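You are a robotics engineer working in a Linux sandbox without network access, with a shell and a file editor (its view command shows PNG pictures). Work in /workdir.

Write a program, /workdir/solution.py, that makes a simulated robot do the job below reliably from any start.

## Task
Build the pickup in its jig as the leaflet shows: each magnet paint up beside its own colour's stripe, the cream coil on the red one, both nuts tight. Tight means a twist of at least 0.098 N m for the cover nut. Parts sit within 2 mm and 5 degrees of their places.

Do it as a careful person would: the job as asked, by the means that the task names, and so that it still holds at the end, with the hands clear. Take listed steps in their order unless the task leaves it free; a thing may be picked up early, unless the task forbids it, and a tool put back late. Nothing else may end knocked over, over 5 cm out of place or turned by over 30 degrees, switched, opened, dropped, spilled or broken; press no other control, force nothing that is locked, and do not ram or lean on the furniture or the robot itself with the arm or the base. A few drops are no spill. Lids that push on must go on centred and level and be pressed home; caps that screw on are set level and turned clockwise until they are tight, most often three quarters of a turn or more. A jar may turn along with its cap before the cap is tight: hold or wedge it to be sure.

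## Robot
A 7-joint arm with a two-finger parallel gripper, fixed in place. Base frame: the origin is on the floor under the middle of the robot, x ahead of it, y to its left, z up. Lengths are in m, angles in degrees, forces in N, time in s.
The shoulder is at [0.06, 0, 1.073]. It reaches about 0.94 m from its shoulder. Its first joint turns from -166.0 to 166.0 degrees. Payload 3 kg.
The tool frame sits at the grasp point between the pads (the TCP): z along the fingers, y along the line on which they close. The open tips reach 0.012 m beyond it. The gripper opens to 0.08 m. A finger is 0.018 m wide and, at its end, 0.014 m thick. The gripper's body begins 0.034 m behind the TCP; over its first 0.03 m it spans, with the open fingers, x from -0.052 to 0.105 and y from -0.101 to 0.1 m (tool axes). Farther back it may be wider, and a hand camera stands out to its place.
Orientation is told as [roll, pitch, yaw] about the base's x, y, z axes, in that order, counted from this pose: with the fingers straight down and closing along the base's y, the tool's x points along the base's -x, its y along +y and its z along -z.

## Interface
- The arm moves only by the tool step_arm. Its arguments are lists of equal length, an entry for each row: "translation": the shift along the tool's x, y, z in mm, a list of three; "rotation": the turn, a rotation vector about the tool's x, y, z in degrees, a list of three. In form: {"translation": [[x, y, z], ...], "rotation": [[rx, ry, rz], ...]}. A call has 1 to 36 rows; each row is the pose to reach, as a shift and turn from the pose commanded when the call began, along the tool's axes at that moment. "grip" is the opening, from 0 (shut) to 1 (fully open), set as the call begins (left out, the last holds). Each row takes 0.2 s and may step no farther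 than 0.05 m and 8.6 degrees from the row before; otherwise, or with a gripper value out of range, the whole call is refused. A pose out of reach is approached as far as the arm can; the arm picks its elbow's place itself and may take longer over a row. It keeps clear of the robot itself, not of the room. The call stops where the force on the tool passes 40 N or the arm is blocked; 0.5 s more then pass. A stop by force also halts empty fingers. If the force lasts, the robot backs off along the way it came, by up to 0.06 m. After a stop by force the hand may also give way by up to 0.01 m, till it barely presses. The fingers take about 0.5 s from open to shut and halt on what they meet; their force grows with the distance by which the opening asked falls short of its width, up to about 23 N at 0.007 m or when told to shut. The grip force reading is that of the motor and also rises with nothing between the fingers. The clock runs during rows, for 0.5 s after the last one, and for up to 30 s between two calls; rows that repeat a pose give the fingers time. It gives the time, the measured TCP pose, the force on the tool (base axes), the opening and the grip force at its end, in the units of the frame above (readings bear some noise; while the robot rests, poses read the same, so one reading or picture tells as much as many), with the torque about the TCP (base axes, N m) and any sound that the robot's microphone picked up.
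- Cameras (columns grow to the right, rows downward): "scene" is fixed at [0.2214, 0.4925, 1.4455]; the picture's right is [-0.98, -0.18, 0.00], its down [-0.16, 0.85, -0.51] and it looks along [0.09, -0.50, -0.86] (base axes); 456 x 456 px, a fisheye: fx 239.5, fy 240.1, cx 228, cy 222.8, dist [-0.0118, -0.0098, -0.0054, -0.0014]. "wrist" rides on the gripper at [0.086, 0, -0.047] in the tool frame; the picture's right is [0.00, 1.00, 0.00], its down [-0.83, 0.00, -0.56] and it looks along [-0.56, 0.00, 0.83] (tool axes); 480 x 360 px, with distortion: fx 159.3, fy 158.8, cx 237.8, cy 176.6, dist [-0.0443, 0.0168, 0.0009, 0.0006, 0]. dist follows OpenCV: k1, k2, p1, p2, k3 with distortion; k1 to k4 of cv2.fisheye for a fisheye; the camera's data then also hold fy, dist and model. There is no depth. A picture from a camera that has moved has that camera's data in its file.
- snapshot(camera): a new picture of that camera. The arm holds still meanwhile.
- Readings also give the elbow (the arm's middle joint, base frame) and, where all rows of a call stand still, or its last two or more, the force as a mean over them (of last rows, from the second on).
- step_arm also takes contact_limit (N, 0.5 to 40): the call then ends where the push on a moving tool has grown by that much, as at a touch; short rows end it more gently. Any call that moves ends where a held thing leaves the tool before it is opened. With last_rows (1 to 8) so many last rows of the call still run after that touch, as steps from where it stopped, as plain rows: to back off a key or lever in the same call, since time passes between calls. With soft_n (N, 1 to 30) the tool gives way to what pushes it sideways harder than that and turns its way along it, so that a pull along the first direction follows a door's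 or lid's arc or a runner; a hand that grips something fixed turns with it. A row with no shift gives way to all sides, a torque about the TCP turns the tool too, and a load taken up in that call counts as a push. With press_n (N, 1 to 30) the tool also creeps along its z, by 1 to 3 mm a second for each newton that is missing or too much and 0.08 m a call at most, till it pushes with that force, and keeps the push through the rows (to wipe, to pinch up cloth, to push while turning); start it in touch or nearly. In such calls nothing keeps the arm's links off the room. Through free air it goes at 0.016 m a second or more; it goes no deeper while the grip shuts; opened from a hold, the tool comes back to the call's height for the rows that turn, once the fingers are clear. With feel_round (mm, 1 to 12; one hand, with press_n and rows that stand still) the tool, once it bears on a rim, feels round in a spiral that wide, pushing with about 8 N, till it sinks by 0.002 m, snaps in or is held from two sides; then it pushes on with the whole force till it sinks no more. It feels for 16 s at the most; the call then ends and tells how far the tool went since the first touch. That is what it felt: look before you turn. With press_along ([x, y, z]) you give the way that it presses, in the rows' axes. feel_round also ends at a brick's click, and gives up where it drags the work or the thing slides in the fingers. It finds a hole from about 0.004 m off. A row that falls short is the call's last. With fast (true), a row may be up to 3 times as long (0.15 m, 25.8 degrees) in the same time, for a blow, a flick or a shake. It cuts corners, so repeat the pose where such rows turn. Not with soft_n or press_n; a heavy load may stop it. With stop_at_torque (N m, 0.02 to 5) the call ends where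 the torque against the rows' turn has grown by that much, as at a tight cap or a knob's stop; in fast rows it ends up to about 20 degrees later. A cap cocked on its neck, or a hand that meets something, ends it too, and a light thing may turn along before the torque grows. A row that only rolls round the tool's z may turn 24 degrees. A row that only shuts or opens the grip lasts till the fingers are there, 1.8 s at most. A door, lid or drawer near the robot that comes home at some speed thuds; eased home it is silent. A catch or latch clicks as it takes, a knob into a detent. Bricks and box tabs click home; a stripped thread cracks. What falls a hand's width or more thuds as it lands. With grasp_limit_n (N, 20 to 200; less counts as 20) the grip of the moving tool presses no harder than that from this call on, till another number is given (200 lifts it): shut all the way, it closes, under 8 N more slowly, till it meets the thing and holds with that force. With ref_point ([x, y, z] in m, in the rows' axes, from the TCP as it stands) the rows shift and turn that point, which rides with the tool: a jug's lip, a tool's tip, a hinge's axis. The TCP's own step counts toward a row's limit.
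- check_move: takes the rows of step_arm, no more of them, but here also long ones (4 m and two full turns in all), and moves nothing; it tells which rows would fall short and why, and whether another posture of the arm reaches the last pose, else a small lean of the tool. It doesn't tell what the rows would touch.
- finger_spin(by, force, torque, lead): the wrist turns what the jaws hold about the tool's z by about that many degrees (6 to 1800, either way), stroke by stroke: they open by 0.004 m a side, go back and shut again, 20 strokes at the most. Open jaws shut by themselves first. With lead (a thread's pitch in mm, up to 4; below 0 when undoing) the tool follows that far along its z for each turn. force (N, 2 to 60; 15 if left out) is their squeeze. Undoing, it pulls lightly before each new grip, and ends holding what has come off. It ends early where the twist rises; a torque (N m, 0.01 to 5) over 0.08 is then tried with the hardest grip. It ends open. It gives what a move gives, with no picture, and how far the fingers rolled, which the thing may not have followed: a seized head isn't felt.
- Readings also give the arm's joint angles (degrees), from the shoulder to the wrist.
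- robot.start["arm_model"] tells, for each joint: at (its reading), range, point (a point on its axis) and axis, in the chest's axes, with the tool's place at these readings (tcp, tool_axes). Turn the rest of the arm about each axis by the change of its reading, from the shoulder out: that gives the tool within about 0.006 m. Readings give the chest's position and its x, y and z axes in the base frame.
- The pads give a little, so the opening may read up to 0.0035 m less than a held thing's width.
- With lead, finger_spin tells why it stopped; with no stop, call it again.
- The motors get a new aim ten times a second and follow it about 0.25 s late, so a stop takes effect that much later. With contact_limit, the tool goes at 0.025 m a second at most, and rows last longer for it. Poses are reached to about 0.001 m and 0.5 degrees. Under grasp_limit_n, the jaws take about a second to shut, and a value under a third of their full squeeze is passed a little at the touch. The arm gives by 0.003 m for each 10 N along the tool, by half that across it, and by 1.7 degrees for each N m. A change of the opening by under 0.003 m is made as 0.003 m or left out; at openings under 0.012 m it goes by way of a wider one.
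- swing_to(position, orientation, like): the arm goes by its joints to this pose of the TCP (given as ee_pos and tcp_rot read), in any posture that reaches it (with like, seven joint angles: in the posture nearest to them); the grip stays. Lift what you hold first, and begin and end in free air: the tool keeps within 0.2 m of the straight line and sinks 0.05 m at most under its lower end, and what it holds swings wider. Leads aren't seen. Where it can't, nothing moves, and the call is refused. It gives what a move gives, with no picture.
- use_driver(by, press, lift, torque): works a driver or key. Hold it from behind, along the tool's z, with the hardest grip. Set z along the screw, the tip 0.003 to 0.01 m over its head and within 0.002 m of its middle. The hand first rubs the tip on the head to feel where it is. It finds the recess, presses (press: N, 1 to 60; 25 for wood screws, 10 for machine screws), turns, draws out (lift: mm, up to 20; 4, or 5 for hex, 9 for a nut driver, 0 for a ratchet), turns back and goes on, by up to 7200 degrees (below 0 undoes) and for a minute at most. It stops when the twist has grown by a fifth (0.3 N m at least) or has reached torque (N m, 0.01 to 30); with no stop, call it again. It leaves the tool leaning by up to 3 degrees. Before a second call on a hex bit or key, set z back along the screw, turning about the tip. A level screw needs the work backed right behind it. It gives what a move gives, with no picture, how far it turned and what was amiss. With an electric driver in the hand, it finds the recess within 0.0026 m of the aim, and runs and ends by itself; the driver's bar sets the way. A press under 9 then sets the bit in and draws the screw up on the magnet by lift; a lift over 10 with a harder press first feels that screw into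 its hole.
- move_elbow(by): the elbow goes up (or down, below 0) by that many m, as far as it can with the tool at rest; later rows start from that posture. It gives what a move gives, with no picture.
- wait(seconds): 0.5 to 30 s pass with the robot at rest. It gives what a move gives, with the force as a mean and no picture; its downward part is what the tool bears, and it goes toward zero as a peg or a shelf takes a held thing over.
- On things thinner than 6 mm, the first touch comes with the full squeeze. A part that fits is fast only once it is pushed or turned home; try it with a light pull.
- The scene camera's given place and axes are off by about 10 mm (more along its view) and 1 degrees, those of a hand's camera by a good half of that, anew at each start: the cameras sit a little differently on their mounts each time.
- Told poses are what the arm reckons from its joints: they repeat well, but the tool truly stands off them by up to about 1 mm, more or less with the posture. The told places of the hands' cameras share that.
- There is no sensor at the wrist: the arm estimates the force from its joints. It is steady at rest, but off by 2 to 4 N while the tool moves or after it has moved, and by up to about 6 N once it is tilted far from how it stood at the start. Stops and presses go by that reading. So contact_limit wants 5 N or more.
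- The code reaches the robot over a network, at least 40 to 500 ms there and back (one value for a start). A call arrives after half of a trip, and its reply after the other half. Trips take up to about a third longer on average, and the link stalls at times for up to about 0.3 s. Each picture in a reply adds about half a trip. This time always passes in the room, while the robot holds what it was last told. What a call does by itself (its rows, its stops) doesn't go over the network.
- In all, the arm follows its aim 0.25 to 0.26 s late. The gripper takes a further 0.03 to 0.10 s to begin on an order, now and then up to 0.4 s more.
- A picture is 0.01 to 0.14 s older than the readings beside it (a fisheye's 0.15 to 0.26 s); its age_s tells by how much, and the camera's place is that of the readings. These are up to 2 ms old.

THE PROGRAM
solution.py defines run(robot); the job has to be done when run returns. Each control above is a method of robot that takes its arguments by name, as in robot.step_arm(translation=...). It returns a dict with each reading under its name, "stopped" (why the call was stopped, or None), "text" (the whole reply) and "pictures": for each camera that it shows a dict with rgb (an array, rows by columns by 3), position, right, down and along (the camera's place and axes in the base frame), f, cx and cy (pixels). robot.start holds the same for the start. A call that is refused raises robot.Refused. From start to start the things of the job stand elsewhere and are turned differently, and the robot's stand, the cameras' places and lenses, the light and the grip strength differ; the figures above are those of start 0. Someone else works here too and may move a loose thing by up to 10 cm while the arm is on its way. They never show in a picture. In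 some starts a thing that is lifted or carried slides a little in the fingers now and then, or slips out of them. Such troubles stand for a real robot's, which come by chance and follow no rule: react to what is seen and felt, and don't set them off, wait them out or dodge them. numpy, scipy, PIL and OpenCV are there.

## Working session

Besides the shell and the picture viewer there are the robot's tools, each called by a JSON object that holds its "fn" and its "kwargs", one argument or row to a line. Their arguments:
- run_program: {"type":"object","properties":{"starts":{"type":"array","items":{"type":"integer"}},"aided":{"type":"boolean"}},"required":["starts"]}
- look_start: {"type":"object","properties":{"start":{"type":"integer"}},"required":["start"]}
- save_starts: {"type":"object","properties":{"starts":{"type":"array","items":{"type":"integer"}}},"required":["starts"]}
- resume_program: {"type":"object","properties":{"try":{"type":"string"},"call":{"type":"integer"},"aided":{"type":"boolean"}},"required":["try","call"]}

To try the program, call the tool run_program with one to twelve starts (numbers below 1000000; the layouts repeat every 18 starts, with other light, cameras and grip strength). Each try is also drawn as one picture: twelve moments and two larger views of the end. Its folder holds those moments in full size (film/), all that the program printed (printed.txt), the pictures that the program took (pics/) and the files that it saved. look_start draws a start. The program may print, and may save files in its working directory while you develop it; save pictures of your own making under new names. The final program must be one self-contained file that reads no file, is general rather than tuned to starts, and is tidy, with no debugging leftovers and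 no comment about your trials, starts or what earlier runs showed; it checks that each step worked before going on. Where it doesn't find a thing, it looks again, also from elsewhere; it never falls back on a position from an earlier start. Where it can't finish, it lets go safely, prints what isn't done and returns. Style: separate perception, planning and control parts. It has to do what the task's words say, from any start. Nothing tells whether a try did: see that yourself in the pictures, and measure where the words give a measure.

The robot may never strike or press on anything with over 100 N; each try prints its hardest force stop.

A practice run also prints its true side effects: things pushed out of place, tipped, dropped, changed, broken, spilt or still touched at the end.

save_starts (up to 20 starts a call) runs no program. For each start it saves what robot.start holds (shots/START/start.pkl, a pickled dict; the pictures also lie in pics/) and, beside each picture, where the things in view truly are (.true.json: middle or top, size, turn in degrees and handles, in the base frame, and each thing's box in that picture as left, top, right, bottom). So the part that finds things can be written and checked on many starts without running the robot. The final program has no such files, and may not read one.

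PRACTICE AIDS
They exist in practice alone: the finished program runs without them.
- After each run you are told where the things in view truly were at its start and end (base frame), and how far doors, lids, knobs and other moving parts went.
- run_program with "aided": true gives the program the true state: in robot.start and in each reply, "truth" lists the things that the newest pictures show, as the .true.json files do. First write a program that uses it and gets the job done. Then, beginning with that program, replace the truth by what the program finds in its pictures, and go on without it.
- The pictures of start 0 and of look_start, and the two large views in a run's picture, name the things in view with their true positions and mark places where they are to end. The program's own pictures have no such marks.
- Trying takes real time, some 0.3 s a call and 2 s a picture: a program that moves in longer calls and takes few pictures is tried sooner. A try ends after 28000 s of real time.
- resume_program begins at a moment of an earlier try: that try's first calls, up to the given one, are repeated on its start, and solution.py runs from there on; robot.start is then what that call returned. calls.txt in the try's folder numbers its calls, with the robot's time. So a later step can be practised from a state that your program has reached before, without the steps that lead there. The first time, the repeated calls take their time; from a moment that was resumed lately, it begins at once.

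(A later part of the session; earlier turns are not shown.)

```bash
cd /workdir; cat src/p7_plan.py
```

```text
# ======================================================================================
# Planning: the leaflet's steps, and how the parts are held (mm)
# ======================================================================================

@dataclass(frozen=True, eq=False)
class Seat:
    """One part's place in the pickup, and the way in."""
    kind: Kind
    at: tuple        # in the jig's frame
    tip: float       # the fingertips over the part's underside
    hover: float     # the part over its place for the last look
    release: float   # the part over its place as the fingers open; a neighbour may keep them from going lower
    opening: float   # of the fingers as they let go


BUILD = [
    Seat(BASEPLATE, (0, 0, 0), 7, 9, -0.5, 64),
    Seat(RED_MAGNET, (0, -ROW_Y, 2), 1.5, 18, -0.5, 28),
    Seat(BLUE_MAGNET, (0, ROW_Y, 2), 2.5, 18, 4.3, 28),
    Seat(BLACK_COIL, (0, ROW_Y, 8), 7, 12, -0.5, 28),
    Seat(CREAM_COIL, (0, -ROW_Y, 8), 10.5, 18, 4.3, 28),
    *[Seat(POLE, (x, y, 8), 13, 23, 8, 15) for x in HOLE_XS for y in (ROW_Y, -ROW_Y)],
    Seat(COVER, (0, 0, 8.5), 7, 22, -1, 68),
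    *[Seat(NUT, (x, 0, 25), 4, 16, 0, 26) for x in STUD_XS],
]


NUT_TORQUE, NUT_PITCH, NUT_TURNS = 0.098, 0.7, 6.6


@dataclass(frozen=True)
class Handling:
    width: float     # between the pads
    opening: float   # of the fingers on the way down
    tips: tuple      # heights of the fingertips over the underside, best first
    fitting: list    # places of the fingers (x, y, yaw) from which the part can go into its seat
    spare: list      # further ones, good for moving it


def along(*offsets):
    return [(x, 0, yaw) for x in offsets for yaw in (0, 180)]


def around(*offsets):
    return [(*(offset * heading(yaw))[:2], yaw) for offset in offsets for yaw in range(0, 360, 15)]


HANDLING = {
    BASEPLATE: Handling(52.6, 66, (7, 10.5), along(-26, 26), along(-38, 38)),
    **dict.fromkeys(MAGNETS, Handling(22, 31, (1.5,), along(0), along(-13, 13))),
    **dict.fromkeys(COILS, Handling(22.4, 33, (7, 10.5), along(0), along(-18, 18))),
    COVER: Handling(57.6, 70, (7, 13.4), along(0), along(-20, 20)),
    POLE: Handling(9.5, 21, (13,), around(0), around(-4, 4)),
    LYING_POLE: Handling(9.5, 19, (1.8,), [], along(0, -5, 5)),
    NUT: Handling(15, 26, (4,), around(0), around(-4, 4)),
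    REST: Handling(8, 20, (8,), [], [(x, y, yaw) for x in (-29, 29) for y in (-46, -30, 0, 30, 46) for yaw in (90, 270)]),
}

# A lying pole is taken with the tool leaning one way and stood up with it leaning the other.
SCOOP_LEAN, STAND_LEAN = 40, -50
SCOOP_AT = np.array([7.8, 0.0, 16.4]) * MM


# ======================================================================================
# Planning: reach and room
# ======================================================================================

def wrist_turn(tool):
    """The tool's heading from the line out of the shoulder, unwrapped as the wrist's range has it."""
    return wrap(tool.yaw - bearing(tool.p - SHOULDER) - 45) + 45


def reach_left(tool):
    """How much farther the arm could stretch with the tool at this pose."""
    wrist, axis = tool.p - SHOULDER, tool.R[:, 2]
    return 0.719 - np.hypot(wrist @ axis - 0.207, np.linalg.norm(np.cross(wrist, axis)) - 0.088)


def strain(tool):
    """The cost of a pose to the arm; infinite where it can't be taken."""
    if reach_left(tool) < 4 * MM or not -108 < wrist_turn(tool) < 198:
        return np.inf
    return 0.3 * ((wrist_turn(tool) - 45) / 150) ** 2 + np.exp(-reach_left(tool) / (8 * MM))


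def line(start, end, step=0.03):
    """Poses from just after `start` to `end`, each within a row's limits of the one before."""
    swing = Rotation.from_matrix(start.R.T @ end.R).as_rotvec()
    count = int(np.ceil(max(np.linalg.norm(end.p - start.p) / step, start.angle_to(end) / 7.5, 1e-6)))
    return [Pose(start.p + (end.p - start.p) * k / count, start.R @ Rotation.from_rotvec(swing * k / count).as_matrix())
            for k in range(1, count + 1)]


def riders(rest, things):
    """The magnets that lie on the rest."""
    return [thing for thing in things if thing.kind in MAGNETS and flat_distance(thing.pose.p, rest.pose.p) < 0.06]


class Hand:
    """The room that the hand takes: its body, the fingers' sweep from `width` to `opening` (mm), and its load."""

    def __init__(self, opening, width=None, load=None):
        inner, outer = (opening if width is None else width) / 2, opening / 2
        boxes = [((-35, -105, -250), (35, 105, -31)), ((-55, -53, -250), (108, 53, -31))]
        for side, (half, thickness, end) in product((-1, 1), ((9, 14, TIP / MM), (10, 19, 2), (12, 28, -8))):
            low, high = sorted((side * inner, side * (outer + thickness)))
            boxes.append(((-half, low, -250), (half, high, end)))
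        self.low, self.high = np.array(boxes, float).transpose(1, 0, 2) * MM
        self.corners = np.array([(x, y, high[2]) for low, high in zip(self.low, self.high)
                                 for x in (low[0], high[0]) for y in (low[1], high[1])])
        self.load = load

    def gaps(self, tool, points):
        """The distance from each box to the nearest of the points."""
        local = tool.local(points)[:, None]
        gaps = np.linalg.norm(local - np.clip(local, self.low, self.high), axis=2).min(0, initial=1.0)
        if self.load:
            local = (tool @ self.load.pose).local(points)
            far = np.array([self.load.kind.size[0] / 2, self.load.kind.size[1] / 2, 250]) * MM
            beyond = local - np.clip(local, far * (-1, -1, 0), far)
            gaps = np.append(gaps, np.linalg.norm(beyond, axis=1).min(initial=1.0))
        return gaps


class Planner:
    """Chooses grasps, viewpoints, free spots and routes on a surveyed bench."""

    def __init__(self, survey):
        self.survey = survey
        self.bench = survey.sheet.frame

    def obstacles(self, but=(), near=None):
        points = np.vstack([self.survey.clutter] + [thing.pose.at(thing.kind.tops)
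                                                    for thing in self.survey.things if thing not in but])
        return points if near is None else points[np.linalg.norm((points - near)[:, :2], axis=1) < 0.21]

    def crowding(self, tool, hand, points, least=1 * MM):
        """The cost of the hand's nearness to the points; infinite where it comes nearer than `least` to them or the bench."""
        corners = tool.at(hand.corners)
        if (corners[self.survey.depth(corners) > 0, 2] < BENCH_Z + least).any():
            return np.inf
        lowest = min(corners[:, 2].min(), (tool @ hand.load.pose).p[2] if hand.load else np.inf)
        near = (points[:, 2] > lowest - 0.015) & (np.abs(points - tool.p)[:, :2].max(1) < 0.16)
        gaps = hand.gaps(tool, points[near])
        return np.exp(-gaps / (3 * MM)).sum() if gaps.min() >= least else np.inf

    def cheapest(self, options, hand, points, least=1 * MM):
        """The best tool pose of options [(cost, pose)], or None."""
        best, best_cost = None, np.inf
        for cost, tool in sorted(((cost + strain(tool), tool) for cost, tool in options), key=lambda option: option[0]):
            if cost < best_cost and (cost := cost + self.crowding(tool, hand, points, least)) < best_cost:
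                best, best_cost = tool, cost
        return best

    def best_grasp(self, thing, options, but=()):
        """The best of the options, as the tool's pose in the thing's frame; None if there is no room or reach."""
        handling = HANDLING[thing.kind]
        tool = self.cheapest([(cost, thing.pose @ grasp) for cost, grasp in options],
                             Hand(handling.opening, handling.width), self.obstacles([thing, *but], thing.pose.p))
        return tool and thing.pose.inverse() @ tool

    @staticmethod
    def grasp_at(handle, tip, pitch=0.0, roll=0.0):
        x, y, yaw = handle
        axes = turn("z", yaw) @ FINGERS_DOWN @ turn("yx", (pitch, roll))
        return Pose(np.array([x, y, tip]) * MM - TIP * axes[:, 2], axes)

    def fitting_grasp(self, thing, seat, place):
        """A level grasp from which the thing can go straight to its place."""
        grasps = [self.grasp_at(handle, seat.tip) for handle in HANDLING[thing.kind].fitting]
        return self.best_grasp(thing, [(strain(self.tool_at(place, seat.kind, grasp)), grasp) for grasp in grasps])

    def any_grasp(self, thing, but=()):
        """A grasp that is good for moving the thing; the tool leans if it must."""
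        handling = HANDLING[thing.kind]
        rolls = (0, -6, 6, -12, 12) if thing.kind in MAGNETS else (0,)
        options = []
        for handle, tip, pitch, roll in product(handling.fitting + handling.spare, handling.tips, range(-30, 43, 6), rolls):
            cost = 0.3 * (handle in handling.spare) + (tip != handling.tips[0]) + abs(pitch) / 15 + abs(roll) / 6
            tip = max(tip, 1.8 + 9 * abs(np.sin(np.radians(pitch))) * (thing.kind not in MAGNETS))
            options.append((cost, self.grasp_at(handle, tip, pitch, roll)))
        return self.best_grasp(thing, options, but)

    def scoop(self, pole):
        """The leaning grasp from which a lying pole can be stood up."""
        return self.best_grasp(pole, [(0, Pose.level([0, 0, 0], yaw) @ Pose.tool(SCOOP_AT, 0, SCOOP_LEAN)) for yaw in (0, 180)])

    def blocker(self, thing):
        """A loose part without which the thing could be grasped."""
        near = [other for other in self.survey.loose if other is not thing and other.kind is not REST
                and flat_distance(other.pose.p, thing.pose.p) < 0.15]
        near.sort(key=lambda other: flat_distance(other.pose.p, thing.pose.p))
        return near[0] if near and self.any_grasp(thing, but=near) else None

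    def tool_at(self, place, kind, grasp):
        """The tool's pose that puts a part, so grasped, in its place."""
        if kind.round:
            turns = [self.bench.yaw + 180 - (place @ grasp).yaw]
        else:
            turns = [0] if kind in COILS else [0, 180]
        return min((place @ Pose.level([0, 0, 0], yaw) @ grasp for yaw in turns), key=strain)

    def viewpoint(self, thing, yaw):
        """A tool pose from which the camera looks down on the thing from close by."""
        top, options = thing.pose.at_height(thing.top).p, []
        for spin, ahead, height in product(range(-180, 180, 30), np.arange(-0.1, 0.12, 0.03), (0.045, 0.07, 0.1, 0.14)):
            tool = Pose.tool(top + ahead * heading(yaw + spin) + height * UP, yaw + spin)
            options.append((abs(spin) / 120 + 20 * abs(0.05 - ahead) + 15 * height, tool))
        return self.cheapest(options, Hand(FULL_GAP / MM), self.obstacles(near=top), least=10 * MM)

    def overlook(self, place, height, yaw):
        """A tool pose with the camera over a place and looking nearly straight down."""
        options = []
        for spin, higher in product(range(-180, 180, 30), (0, 0.04, 0.08)):
            tool = Pose.tool(np.zeros(3), yaw + spin, 25)
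            options.append((abs(spin) / 60 + 25 * higher, tool.shifted(place + (height + higher) * UP - tool.at(CAMERA_AT))))
        return self.cheapest(options, Hand(FULL_GAP / MM), self.obstacles(near=place), least=10 * MM)

    def above(self, tool, hand, least):
        """The tool lifted by `least`, or by as much more as the hand needs to be clear."""
        points = self.obstacles(near=tool.p)
        poses = [tool.lifted(by) for by in np.arange(least, 0.3, 0.004)]
        return next((pose for pose in poses if self.crowding(pose, hand, points, 5 * MM) < np.inf), poses[-1])

    def free_spots(self, kind, near, yaws):
        """Poses on the bare bench with room round a part, the handiest first."""
        tree = KDTree(self.obstacles()[:, :2])
        rim = kind.tops[::max(1, len(kind.tops) // 60)]
        spots = []
        for x, y, yaw in product(np.arange(-0.36, 0.34, 0.015), np.arange(-0.21, 0.12, 0.015), yaws):
            spot = self.bench @ Pose.level([x, y, 0], yaw)
            if self.survey.depth(spot.p) > 0.04 and flat_distance(spot.p, SHOULDER) < 0.74:
                room = tree.query(spot.at(rim)[:, :2], distance_upper_bound=0.05)[0].min()
                if room > 0.015:
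                    spots.append((flat_distance(spot.p, near) - 15 * min(room, 0.045), spot))
        return [spot for _, spot in sorted(spots, key=lambda entry: entry[0])]

    def put_down(self, load, near, suits=lambda thing: True):
        """The tool's pose that sets the load down where it has room, and if possible where it `suits` what follows."""
        handling, points, grasp = HANDLING[load.kind], self.obstacles(), load.pose.inverse()
        hand = Hand(handling.opening, handling.width)
        yaws = range(0, 360, 90)
        fallback = None
        for spot in self.free_spots(load.kind, near, yaws)[:200]:
            tool = spot @ grasp
            if strain(tool) < 0.4 and self.crowding(tool.lifted(0.012), hand, points, 6 * MM) < np.inf:
                if suits(Thing(load.kind, spot)):
                    return tool
                fallback = fallback or tool
        return fallback

    def stand_up(self, load, near):
        """The tool's pose that stands a scooped pole by the front edge, with the camera hanging over that edge."""
        front, options = self.survey.sheet.y[self.survey.front], []
        for x in np.arange(-0.4, 0.36, 0.02):
            tool = Pose.tool(np.zeros(3), self.bench.yaw + 90, STAND_LEAN)
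            foot = (tool @ load.pose).at(np.array([(-10, 0, 4.75), (10, 0, 4.75)]) * MM)
            tool = tool.shifted(self.bench.at([x, front + 0.048, 0]) - foot[foot[:, 2].argmin()])
            options.append((flat_distance(tool.p, near) + 10 * max(0.0, 0.5 - flat_distance(tool.p, SHOULDER)), tool))
        return self.cheapest(options, Hand(40, 0), self.obstacles(), least=1 * MM)

    def slide(self, rest):
        """Where the rest can be slid to bring its magnets nearer."""
        tree = KDTree(self.obstacles([rest, *riders(rest, self.survey.loose)])[:, :2])
        for distance, veer in product((0.065, 0.05, 0.035), (0, -20, 20, -40, 40)):
            shift = distance * heading(bearing(SHOULDER - rest.pose.p) + veer)
            if all(tree.query((rest.pose.at(REST.tops) + share * shift)[:, :2])[0].min() > 5 * MM for share in (0.5, 1)):
                return rest.pose.shifted(shift)
        return None

    def route(self, start, end, hand):
        """The lowest way between two poses that keeps clear of everything; None if there is none."""
        spin = wrist_turn(end) - wrist_turn(start) + wrap(bearing(end.p - SHOULDER) - bearing(start.p - SHOULDER))
        unspun = Pose(end.p, turn("z", -spin) @ end.R)
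        count = int(np.ceil(max(np.linalg.norm(end.p - start.p) / 0.015, (abs(spin) + start.angle_to(unspun)) / 4, 1)))
        lean = Rotation.from_matrix(start.R.T @ unspun.R).as_rotvec()
        points = self.obstacles()
        for height in np.arange(min(start.p[2], end.p[2]), BENCH_Z + 0.4, 0.008):
            first, last = (pose.at_height(max(height, pose.p[2])) for pose in (start, end))
            way = [Pose(first.p + (last.p - first.p) * share,
                        turn("z", spin * share) @ start.R @ Rotation.from_rotvec(lean * share).as_matrix())
                   for share in np.linspace(0, 1, count + 1)]
            if all(self.crowding(pose, hand, points, 10 * MM) < np.inf for pose in way):
                return line(start, first) + way[:-1:2] + [last] + line(last, end)
        return None
```

```bash
cd /workdir; cat src/p8_arm.py
```

```text
# ======================================================================================
# Control: the arm
# ======================================================================================

class Setback(Exception):
    """A step didn't go as planned; the message tells what was seen or felt."""


class Missing(Setback):
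    """A part isn't where it was last seen."""


class Arm:
    """Moves the tool through poses given in the frame that the hand camera's readings define."""

    def __init__(self, robot):
        self.robot = robot
        self.reply = robot.start
        self.mount = np.zeros(7)
        self.aim = self.reading()
        self.offset = View(robot.start["pictures"]["wrist"]).tool.p - self.aim.p

    def reading(self):
        return Pose(np.array(self.reply["ee_pos"], float), turn("xyz", self.reply["tcp_rot"]) @ FINGERS_DOWN)

    @property
    def pose(self):
        """Where the tool is told to be."""
        return self.aim.shifted(self.offset)

    @property
    def gap(self):
        """The fingers' opening in mm."""
        return self.reply["finger_gap"] / MM

    def snapshot(self, camera="wrist"):
        picture = self.robot.snapshot(camera=camera)["pictures"][camera]
        return View(picture, self.mount, self.gap * MM) if camera == "wrist" else View(picture)

    def look(self):
        """A picture from rest in free air; it also tells how far the tool stands off its aim."""
        view = self.snapshot()
        error = view.tool.p - self.pose.p
        self.offset = self.offset + error * max(0.5, 1 - 0.6 * MM / (np.linalg.norm(error) + 1e-9))
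        return view

    def follow(self, poses, **options):
        """Runs one row for each pose; False if the arm stopped on the way or fell short."""
        for first in range(0, len(poses), 36):
            aims = [pose.shifted(-self.offset) for pose in poses[first:first + 36]]
            rows = [self.aim.inverse() @ aim for aim in aims]
            self.reply = self.robot.step_arm(
                translation=[(row.p / MM).tolist() for row in rows],
                rotation=[Rotation.from_matrix(row.R).as_rotvec(degrees=True).tolist() for row in rows], **options)
            reached = self.reading()
            if self.reply["stopped"] or np.linalg.norm(reached.p - aims[-1].p) > 8 * MM or reached.angle_to(aims[-1]) > 3:
                self.aim = reached
                return False
            self.aim = aims[-1]
        return True

    def go(self, poses, **options):
        if not self.follow(poses + poses[-1:], **options):
            raise Setback(self.reply["stopped"] or "the arm fell short of its aim")

    def move(self, target, step=0.03, **options):
        self.go(line(self.pose, target, step), **options)

    def set_gap(self, gap):
        self.follow([self.pose] * 3, grip=min(1.0, gap * MM / FULL_GAP))

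    def lower(self, target, limit=8):
        """Goes slowly down to the target or to a touch, and gives the view from where it ends."""
        above = target.at_height(self.pose.p[2])
        if not self.follow(line(self.pose, above) + line(above, target, 3 * MM) + [target], contact_limit=limit):
            self.aim = target.shifted(-self.offset).at_height(self.aim.p[2])
        return self.snapshot()

    def feel_in(self):
        """Feels round with what the fingers hold till it sinks into or onto its place; gives the view from there."""
        self.follow([self.pose] * 3, press_n=6, feel_round=3)
        self.aim = self.reading()
        return self.snapshot()

    def spin_down(self):
        """Runs the nut between the fingers down its stud, by more than all its turns or till it keeps resisting."""
        wrist, rolled, resisted = self.reply["joint angles"][6], 0, 0
        while rolled < 360 * NUT_TURNS and resisted < 2:
            self.reply = self.robot.finger_spin(by=720, force=15, torque=1.5 * NUT_TORQUE, lead=NUT_PITCH)
            self.aim = self.reading()
            if "hold nothing" in self.reply["text"]:
                raise Setback("there is no nut between the fingers")
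            rolled += self.reply["fingers rolled"]
            resisted = resisted + 1 if self.reply["fingers rolled"] < 700 else 0
        self.roll(wrist - self.reply["joint angles"][6])

    def roll(self, angle, **options):
        """Turns the tool about its own axis, clockwise as seen from behind."""
        angles = np.linspace(0, angle, int(abs(angle) / 8) + 2)[1:]
        return self.follow([self.pose @ Pose.level([0, 0, 0], by) for by in angles], **options)

    def wring(self, start, opening, **options):
        """One tightening stroke with the hardest grip; True if the torque ends it."""
        self.move(start)
        self.set_gap(0)
        self.roll(90, **options)
        stopped = self.reply["stopped"] or ""
        self.set_gap(opening)
        return "torque" in stopped

    def screw(self, seated, opening):
        """Screws a nut on till the pads slide round it; True if it then bears more than the torque asked."""
        start = self.pose.at_height(seated.p[2])
        self.spin_down()
        for _ in range(2):
            self.wring(start, opening)
        return any(self.wring(start, opening, stop_at_torque=1.15 * NUT_TORQUE) for _ in range(4))

    def swing(self, pose, joints):
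        """Goes by the joints to a pose, in the posture nearest to `joints`; False where there is no such way."""
        angles = Rotation.from_matrix(pose.R @ FINGERS_DOWN).as_euler("xyz", degrees=True)
        try:
            self.reply = self.robot.swing_to(position=pose.p.tolist(), orientation=angles.tolist(),
                                             like=[float(angle) for angle in joints])
        except self.robot.Refused:
            return False
        self.aim = self.reading()
        return not self.reply["stopped"]

    def pose_at(self, joints):
        model = self.robot.start["arm_model"]
        pose = Pose(np.array(model["tcp"], float), np.array(model["tool_axes"], float).T)
        for at, point, axis, angle in reversed(list(zip(model["at"], model["point"], model["axis"], joints))):
            spin = Rotation.from_rotvec(np.array(axis) / np.linalg.norm(axis) * (angle - at), degrees=True).as_matrix()
            pose = Pose(np.array(point) - spin @ point, spin) @ pose
        return pose.lifted(SHOULDER[2])

    def reach_out(self, target):
        """Takes the working posture, elbow up, at a pose high over the bench; if need be by way of standing tall."""
        way = bearing(target.p - SHOULDER)
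        posture = np.array([way, 0, 0, 125, 0, 60, 0])
        if self.swing(target, posture):
            return
        folded = np.array(self.reply["joint angles"], float)
        postures = [folded, np.r_[folded[:3], 50, folded[4:]], np.array([way, -10, 0, 50, 0, 90, 0]), posture]
        for (before, after), share in product(zip(postures, postures[1:]), (1 / 3, 2 / 3, 1)):
            joints = before + (after - before) * share
            self.swing(self.pose_at(joints), joints)
        if not self.swing(target, posture):
            raise Setback("the arm finds no way over the bench")
```

```bash
cd /workdir; cat src/p9_job.py
```

```text
# ======================================================================================
# Control: the job
# ======================================================================================

HIGH_Z = BENCH_Z + 0.31

# Tool poses round the jig that show the camera's mount: ahead and aside (m), height (m), turn and lean.
CALIBRATION_LOOKS = [(0, 0, 0.14, 0, 0), (0.05, 0, 0.085, 0, 22), (0.03, 0, 0.06, 0, 0), (-0.005, 0, 0.085, 0, -22),
                     (0.05, 0, 0.065, -90, 0), (0.02, 0, 0.1, -45, 0), (0.02, 0, 0.1, 45, 0), (0.05, 0, 0.065, 90, 0),
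                     (0, 0.12, 0.145, 0, 0), (0, -0.1, 0.145, 0, 0)]
# Tool places in the bench's frame from which all of the bench is seen.
SURVEY_LOOKS = ([(x, y, 0.157) for x, way in ((-0.34, 1), (-0.14, -1), (0.06, 1), (0.25, -1))
                 for y in (-0.15, -0.01, 0.12)[::way]]
                + [(0.25, -0.15, 0.3), (0.44, -0.1, 0.3), (0.42, 0.2, 0.3), (0.25, 0.15, 0.3), (0.05, 0.04, 0.3)])
# Camera places in the bench's frame from which the work in the jig is checked.
WORK_LOOKS = [(0.07, -0.055, 0), (-0.06, -0.055, 0), (-0.06, 0.055, 0), (0.07, 0.055, 0)]
OPEN_HAND = Hand(FULL_GAP / MM)


class Job:
    """Works through the leaflet's steps, and takes up again after each setback."""

    def __init__(self, robot):
        self.arm = Arm(robot)
        self.todo = list(BUILD)
        self.built = []
        self.load = None           # the part in the fingers, in the tool's frame
        self.rest_home = None      # where the magnet rest stood, while it is slid away from there
        self.work_views = []       # of the jig, as it was before the part in hand came near
        self.jig = self.survey = self.planner = None

    # ---- getting to know the bench

    def find_jig(self):
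        arm, tried = self.arm, []
        guesses = spot_jig(arm.snapshot()) + spot_jig(arm.snapshot("scene"))
        for _ in range(8):
            guesses = [(score, pose) for score, pose in guesses if 0.3 < flat_distance(pose.p, SHOULDER) < 0.85
                       and all(flat_distance(pose.p, place) > 0.1 for place in tried)]
            tried.append(max(guesses, key=lambda guess: guess[0])[1].p if guesses
                         else SHOULDER + 0.6 * heading(45 * len(tried)))
            way = bearing(tried[-1] - SHOULDER)
            arm.reach_out(Pose.tool(tried[-1] - 0.1 * heading(way), way).at_height(HIGH_Z))
            arm.set_gap(FULL_GAP / MM)
            view = arm.look()
            seen = spot_jig(view)
            score, jig = seen[0]
            jig, met = fit_pose([view], lambda eye: JIG_STRIPES, jig, (10, 10, 0, 0, 0, 5), (5, 3, 2))
            if met > 0.5 and score + met > 1.05:
                return jig
            guesses += seen
        raise Setback("the jig isn't to be seen")

    def measure_jig(self):
        arm, jig = self.arm, self.find_jig()
        ahead, views = bench_frame(jig).yaw + 90, []
        arm.move(Pose.tool(jig.p, ahead).at_height(HIGH_Z))
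        for forward, aside, height, spin, lean in CALIBRATION_LOOKS:
            place = jig.p + forward * heading(ahead + spin) + aside * heading(ahead + 90) + height * UP
            arm.move(Pose.tool(place, ahead + spin, lean))
            views.append(arm.look())
        mount, jig, misfit = calibrate(views, jig)
        if misfit > 0.6:
            raise Setback("the pictures of the jig don't agree")
        arm.mount, self.jig = mount, jig

    def look_over_bench(self):
        arm, bench, views = self.arm, bench_frame(self.jig), []
        if self.planner:
            self.travel(Pose.tool(bench.at([0, -0.05, 0.157]), bench.yaw + 90))
            arm.move(arm.pose.at_height(HIGH_Z))
            arm.reach_out(arm.pose)
            arm.move(arm.pose.at_height(BENCH_Z + 0.157))
        for place in map(bench.at, SURVEY_LOOKS):
            beyond = max(0.0, flat_distance(place, SHOULDER) - 0.78)
            arm.move(Pose.tool(place - beyond * heading(bearing(place - SHOULDER)), bench.yaw + 90))
            views.append(arm.look())
        self.survey = Survey(views + self.look_over_work(), self.jig, self.built, [seat.kind for seat in self.todo])
        self.planner = Planner(self.survey)

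    def look_over_work(self):
        """Views of the jig from the same four places each time, so that they can be compared."""
        bench, views = bench_frame(self.jig), []
        tool = Pose.tool(np.zeros(3), bench.yaw + 180, 25)
        looks = [tool.shifted(bench.at(place) + 0.175 * UP - tool.at(CAMERA_AT)) for place in WORK_LOOKS]
        self.arm.move(self.arm.pose.at_height(max(self.arm.pose.p[2], looks[0].p[2])))
        for look in looks:
            self.arm.move(look)
            views.append(self.arm.look())
        self.work_views = views
        return views

    def look_round(self, place):
        """Views from above, on all sides of a place."""
        views = []
        for way in range(0, 360, 60):
            if look := self.planner.overlook(place + 0.07 * heading(way), 0.19, self.planner.bench.yaw + 180):
                self.travel(look)
                views.append(self.arm.look())
        return views

    def inspect(self, thing, earlier=()):
        """Takes a picture and updates the thing's pose from it; a thing that isn't there is forgotten."""
        views = [*earlier, self.arm.look()]
        pose, shown = recognise(thing, views)
        if shown < (0.35 if thing.kind.small else 0.45):
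            self.survey.things.remove(thing)
            raise Missing(f"the {thing.kind.name} isn't where it was seen")
        thing.pose = pose
        return views

    def visit(self, thing):
        """Looks at a thing from close above it."""
        yaw = self.planner.bench.yaw + 90
        if thing.kind in HANDLING and (grasp := self.planner.any_grasp(thing)):
            yaw = (thing.pose @ grasp).yaw
        self.travel(self.planner.viewpoint(thing, yaw))
        return self.inspect(thing)

    # ---- taking and setting down

    def travel(self, target):
        route = target and self.planner.route(self.arm.pose, target, Hand(self.arm.gap, load=self.load))
        if not route:
            raise Setback("there is no free way for the hand")
        self.arm.go(route)

    def take(self, thing, grasp, views):
        """Shuts the fingers on a thing and leaves it standing."""
        arm, handling = self.arm, HANDLING[thing.kind]
        over = max(thing.top - (thing.pose @ grasp).p[2] + TIP, 0) + 14 * MM
        self.travel(self.planner.above(thing.pose @ grasp, OPEN_HAND, over))
        self.inspect(thing, views)
        tool = thing.pose @ grasp
        arm.follow([tool.at_height(arm.pose.p[2])] * 3, grip=handling.opening * MM / FULL_GAP)
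        if arm.lower(tool).tool.p[2] > tool.p[2] + 2 * MM:
            raise Setback(f"the fingers met something over the {thing.kind.name}")
        arm.set_gap(0)
        if not -3.5 < arm.gap - handling.width < 2:
            raise Setback(f"the fingers shut to {arm.gap:.0f} mm on the {thing.kind.name}")
        self.load = Thing(thing.kind, centred(arm.snapshot().tool.inverse() @ thing.pose, thing.kind))
        self.survey.things.remove(thing)

    def pick(self, thing, grasp, views):
        self.take(thing, grasp, views)
        self.arm.move(self.arm.pose.lifted(12 * MM), step=4 * MM)

    def let_go(self, opening, thing):
        """Opens the fingers round the thing and draws the hand up from it."""
        self.arm.set_gap(opening)
        self.load = None
        self.survey.things.append(thing)
        self.withdraw()
        return thing

    def withdraw(self):
        self.arm.move(self.planner.above(self.arm.pose, OPEN_HAND, 30 * MM), step=0.01)
        self.arm.set_gap(FULL_GAP / MM)

    def set_down(self, tool, kind=None):
        """Sets the load on the bare bench, where it is then of the given kind."""
        load = self.load
        self.travel(tool and tool.lifted(12 * MM))
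        self.arm.look()
        ended = self.arm.lower(tool.lifted(-0.5 * MM), 6).tool
        if ended.p[2] > tool.p[2] + 7 * MM:
            raise Setback("something is in the way on the bench")
        middle = (ended @ load.pose).at(load.kind.size[2] * MM / 2 * UP)
        thing = Thing(kind or load.kind, Pose.level(middle, (ended @ load.pose).yaw).at_height(BENCH_Z), 3.0)
        return self.let_go(HANDLING[load.kind].opening, thing)

    def move_aside(self, thing, views=None):
        """Takes a part to a free spot, if possible one from which it can go on in one move."""
        views = views or self.visit(thing)
        grasp = self.planner.any_grasp(thing)
        if not grasp:
            return self.make_room(thing)
        self.pick(thing, grasp, views)
        self.set_down(self.planner.put_down(self.load, thing.pose.p, self.next_grasp))

    def make_room(self, thing):
        rests = [rest for rest in self.survey.of_kind(REST) if flat_distance(rest.pose.p, thing.pose.p) < 0.06]
        if blocker := self.planner.blocker(thing):
            self.move_aside(blocker)
        elif rests and thing.kind in MAGNETS:
            self.rest_home = self.rest_home or rests[0].pose
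            self.slide(rests[0], self.planner.slide(rests[0]))
        else:
            raise Setback(f"the hand can't get at the {thing.kind.name}")

    def slide(self, rest, target):
        """Slides the magnet rest along the bench by one of its rails."""
        views = self.visit(rest)
        grasp = self.planner.any_grasp(rest)
        if not grasp or not target:
            raise Setback("the magnet rest can't be slid")
        self.take(rest, grasp, views)
        start, self.load = self.arm.pose, None
        end = start.shifted(target.p - rest.pose.p)
        self.arm.follow([start.lifted(2 * MM), *line(start.lifted(2 * MM), end.lifted(2 * MM), 4 * MM), end], contact_limit=20)
        shift = (self.arm.pose.p - start.p) * (1, 1, 0)
        for thing in [*riders(rest, self.survey.loose), rest]:
            thing.pose = thing.pose.shifted(shift)
        self.let_go(HANDLING[REST].opening, rest)

    # ---- building

    def place_of(self, seat):
        """The seat's pose, reckoned from the part that takes it."""
        if seat.kind is BASEPLATE:
            return self.jig
        place = self.built[0].pose @ Pose.level(np.array(seat.at) * MM)
        if seat.kind is POLE:
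            coil = min((thing for thing in self.built if thing.kind in COILS), key=lambda c: flat_distance(c.pose.p, place.p))
            return coil.pose @ Pose.level([seat.at[0] * MM, 0, 0])
        return place

    def seat_for(self, thing):
        return next(seat for seat in self.todo if seat.kind is (POLE if thing.kind is LYING_POLE else thing.kind))

    def next_grasp(self, thing):
        """The grasp that brings a part on its way: into its seat or, for a lying pole, onto its foot."""
        if thing.kind is LYING_POLE:
            return self.planner.scoop(thing)
        seat = self.seat_for(thing)
        return self.planner.fitting_grasp(thing, seat, self.jig @ Pose.level(np.array(seat.at) * MM))

    def clear_jig(self):
        while strays := [thing for thing in self.survey.loose
                         if (np.abs(self.jig.local(thing.pose.p))[:2] < np.array(JIG.size[:2]) * MM / 2).all()]:
            self.move_aside(max(strays, key=lambda thing: (bool(self.planner.any_grasp(thing)), thing.belief)))

    def choose(self, kind):
        """The loose part of a kind that is surest and easiest to take."""
        things = [thing for thing in self.survey.loose if thing.kind is kind or (kind, thing.kind) == (POLE, LYING_POLE)]
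        if not things:
            raise Setback(f"no {kind.name} is to be seen")
        things.sort(key=lambda thing: (thing.kind is LYING_POLE, -thing.belief))
        return next((thing for thing in things if self.next_grasp(thing)), things[0])

    def fetch(self, seat):
        """Ends with a part for the seat in the fingers, held so that it can go in."""
        for _ in range(6):
            thing = self.choose(seat.kind)
            views = self.visit(thing)
            grasp = self.next_grasp(thing)
            if not grasp:
                self.move_aside(thing, views)
                continue
            self.pick(thing, grasp, views)
            if thing.kind is seat.kind:
                return
            self.set_down(self.planner.stand_up(self.load, thing.pose.p), POLE)
        raise Setback(f"the {seat.kind.name} can't be taken as its seat needs")

    def insert(self, seat):
        arm, place = self.arm, self.place_of(seat)
        tool = self.planner.tool_at(place, seat.kind, self.load.pose.inverse())
        self.travel(tool.lifted(seat.hover * MM))
        arm.look()
        ended = arm.lower(tool.lifted(seat.release * MM), 12 if seat.kind is POLE else 8).tool
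        short = (ended.p[2] - tool.p[2]) / MM - max(seat.release, 0)
        leeway = {POLE: 3, NUT: 7}.get(seat.kind, 2)
        if seat.kind.round and short > leeway:
            short = (arm.feel_in().tool.p[2] - tool.p[2]) / MM - max(seat.release, 0)
        if short > leeway:
            raise Setback(f"the {seat.kind.name} stops {short:.0f} mm short of its seat")
        if seat.kind is NUT:
            self.load = None
            if not arm.screw(tool, seat.opening):
                raise Setback("the nut doesn't tighten")
        return self.let_go(seat.opening, Thing(seat.kind, place))

    def feel_top(self, thing):
        """Presses on a small part with the shut fingertips; tells how far its top stands over its proper height."""
        tool = Pose(thing.pose.at_height(thing.top).p + TIP * UP, self.arm.pose.R)
        self.arm.set_gap(0)
        ended = self.arm.lower(tool.lifted(-2.5 * MM), 6).tool
        self.withdraw()
        return (ended.p[2] - tool.p[2]) / MM

    def check(self, thing, place):
        """Makes sure that a part that was just put in sits in its place."""
        if thing.kind.small:
            high = self.feel_top(thing)
            self.look_over_work()
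            if not -1.2 < high < 2.5:
                raise Setback(f"the {thing.kind.name} is felt {high:.1f} mm over its place")
            return
        views = self.look_over_work()
        pose, shown = recognise(thing, views)
        thing.pose = Pose.level(pose.p, place.yaw + wrap(pose.yaw - place.yaw, 180))

    def do_step(self):
        seat = self.todo[0]
        self.clear_jig()
        self.fetch(seat)
        thing = self.insert(seat)
        self.check(thing, self.place_of(seat))
        self.built.append(thing)
        self.todo.pop(0)

    def recover(self):
        """Frees the hand after a setback, and forgets what may have changed."""
        arm = self.arm
        arm.follow([arm.pose])
        if self.load and arm.gap > HANDLING[self.load.kind].width - 3.5:
            arm.move(arm.pose.lifted(0.02), step=5 * MM)
            self.set_down(self.planner.put_down(self.load, arm.pose.p))
        else:
            lost, self.load = self.load and arm.pose @ self.load.pose, None
            arm.set_gap(max(arm.gap + 6, 20))
            self.withdraw()
            if lost:
                self.look_round(lost.at_height(BENCH_Z).p)
        self.survey = None

    def run(self):
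        self.measure_jig()
        setbacks = 0
        while setbacks < 4:
            try:
                if not self.survey:
                    self.look_over_bench()
                if self.rest_home and not any(seat.kind in MAGNETS for seat in self.todo):
                    self.slide(self.survey.of_kind(REST)[0], self.rest_home)
                    self.rest_home = None
                if not self.todo:
                    break
                self.do_step()
                setbacks = 0
            except Missing as setback:
                print("Setback:", setback)
                setbacks += 1
                kinds = [POLE if thing.kind is LYING_POLE else thing.kind for thing in self.survey.loose]
                if any(kinds.count(seat.kind) < [s.kind for s in self.todo].count(seat.kind) for seat in self.todo):
                    self.survey = None
            except Setback as setback:
                print("Setback:", setback)
                setbacks += 1
                self.recover()
        self.arm.move(self.arm.pose.at_height(HIGH_Z))


def centred(pose, kind):
    """A part's pose in the tool's frame, once the pads have squared it between them."""
    middle = pose.at(kind.size[2] * MM / 2 * UP)
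    if kind is REST:
        return pose
    axes = pose.R
    if not kind.round:
        axes = Rotation.align_vectors([[0, np.sign(axes[1, 1]), 0]], [axes[:, 1]])[0].as_matrix() @ axes
    return Pose(middle * (1, 0, 1) - axes @ (kind.size[2] * MM / 2 * UP), axes)


def run(robot):
    Job(robot).run()
```

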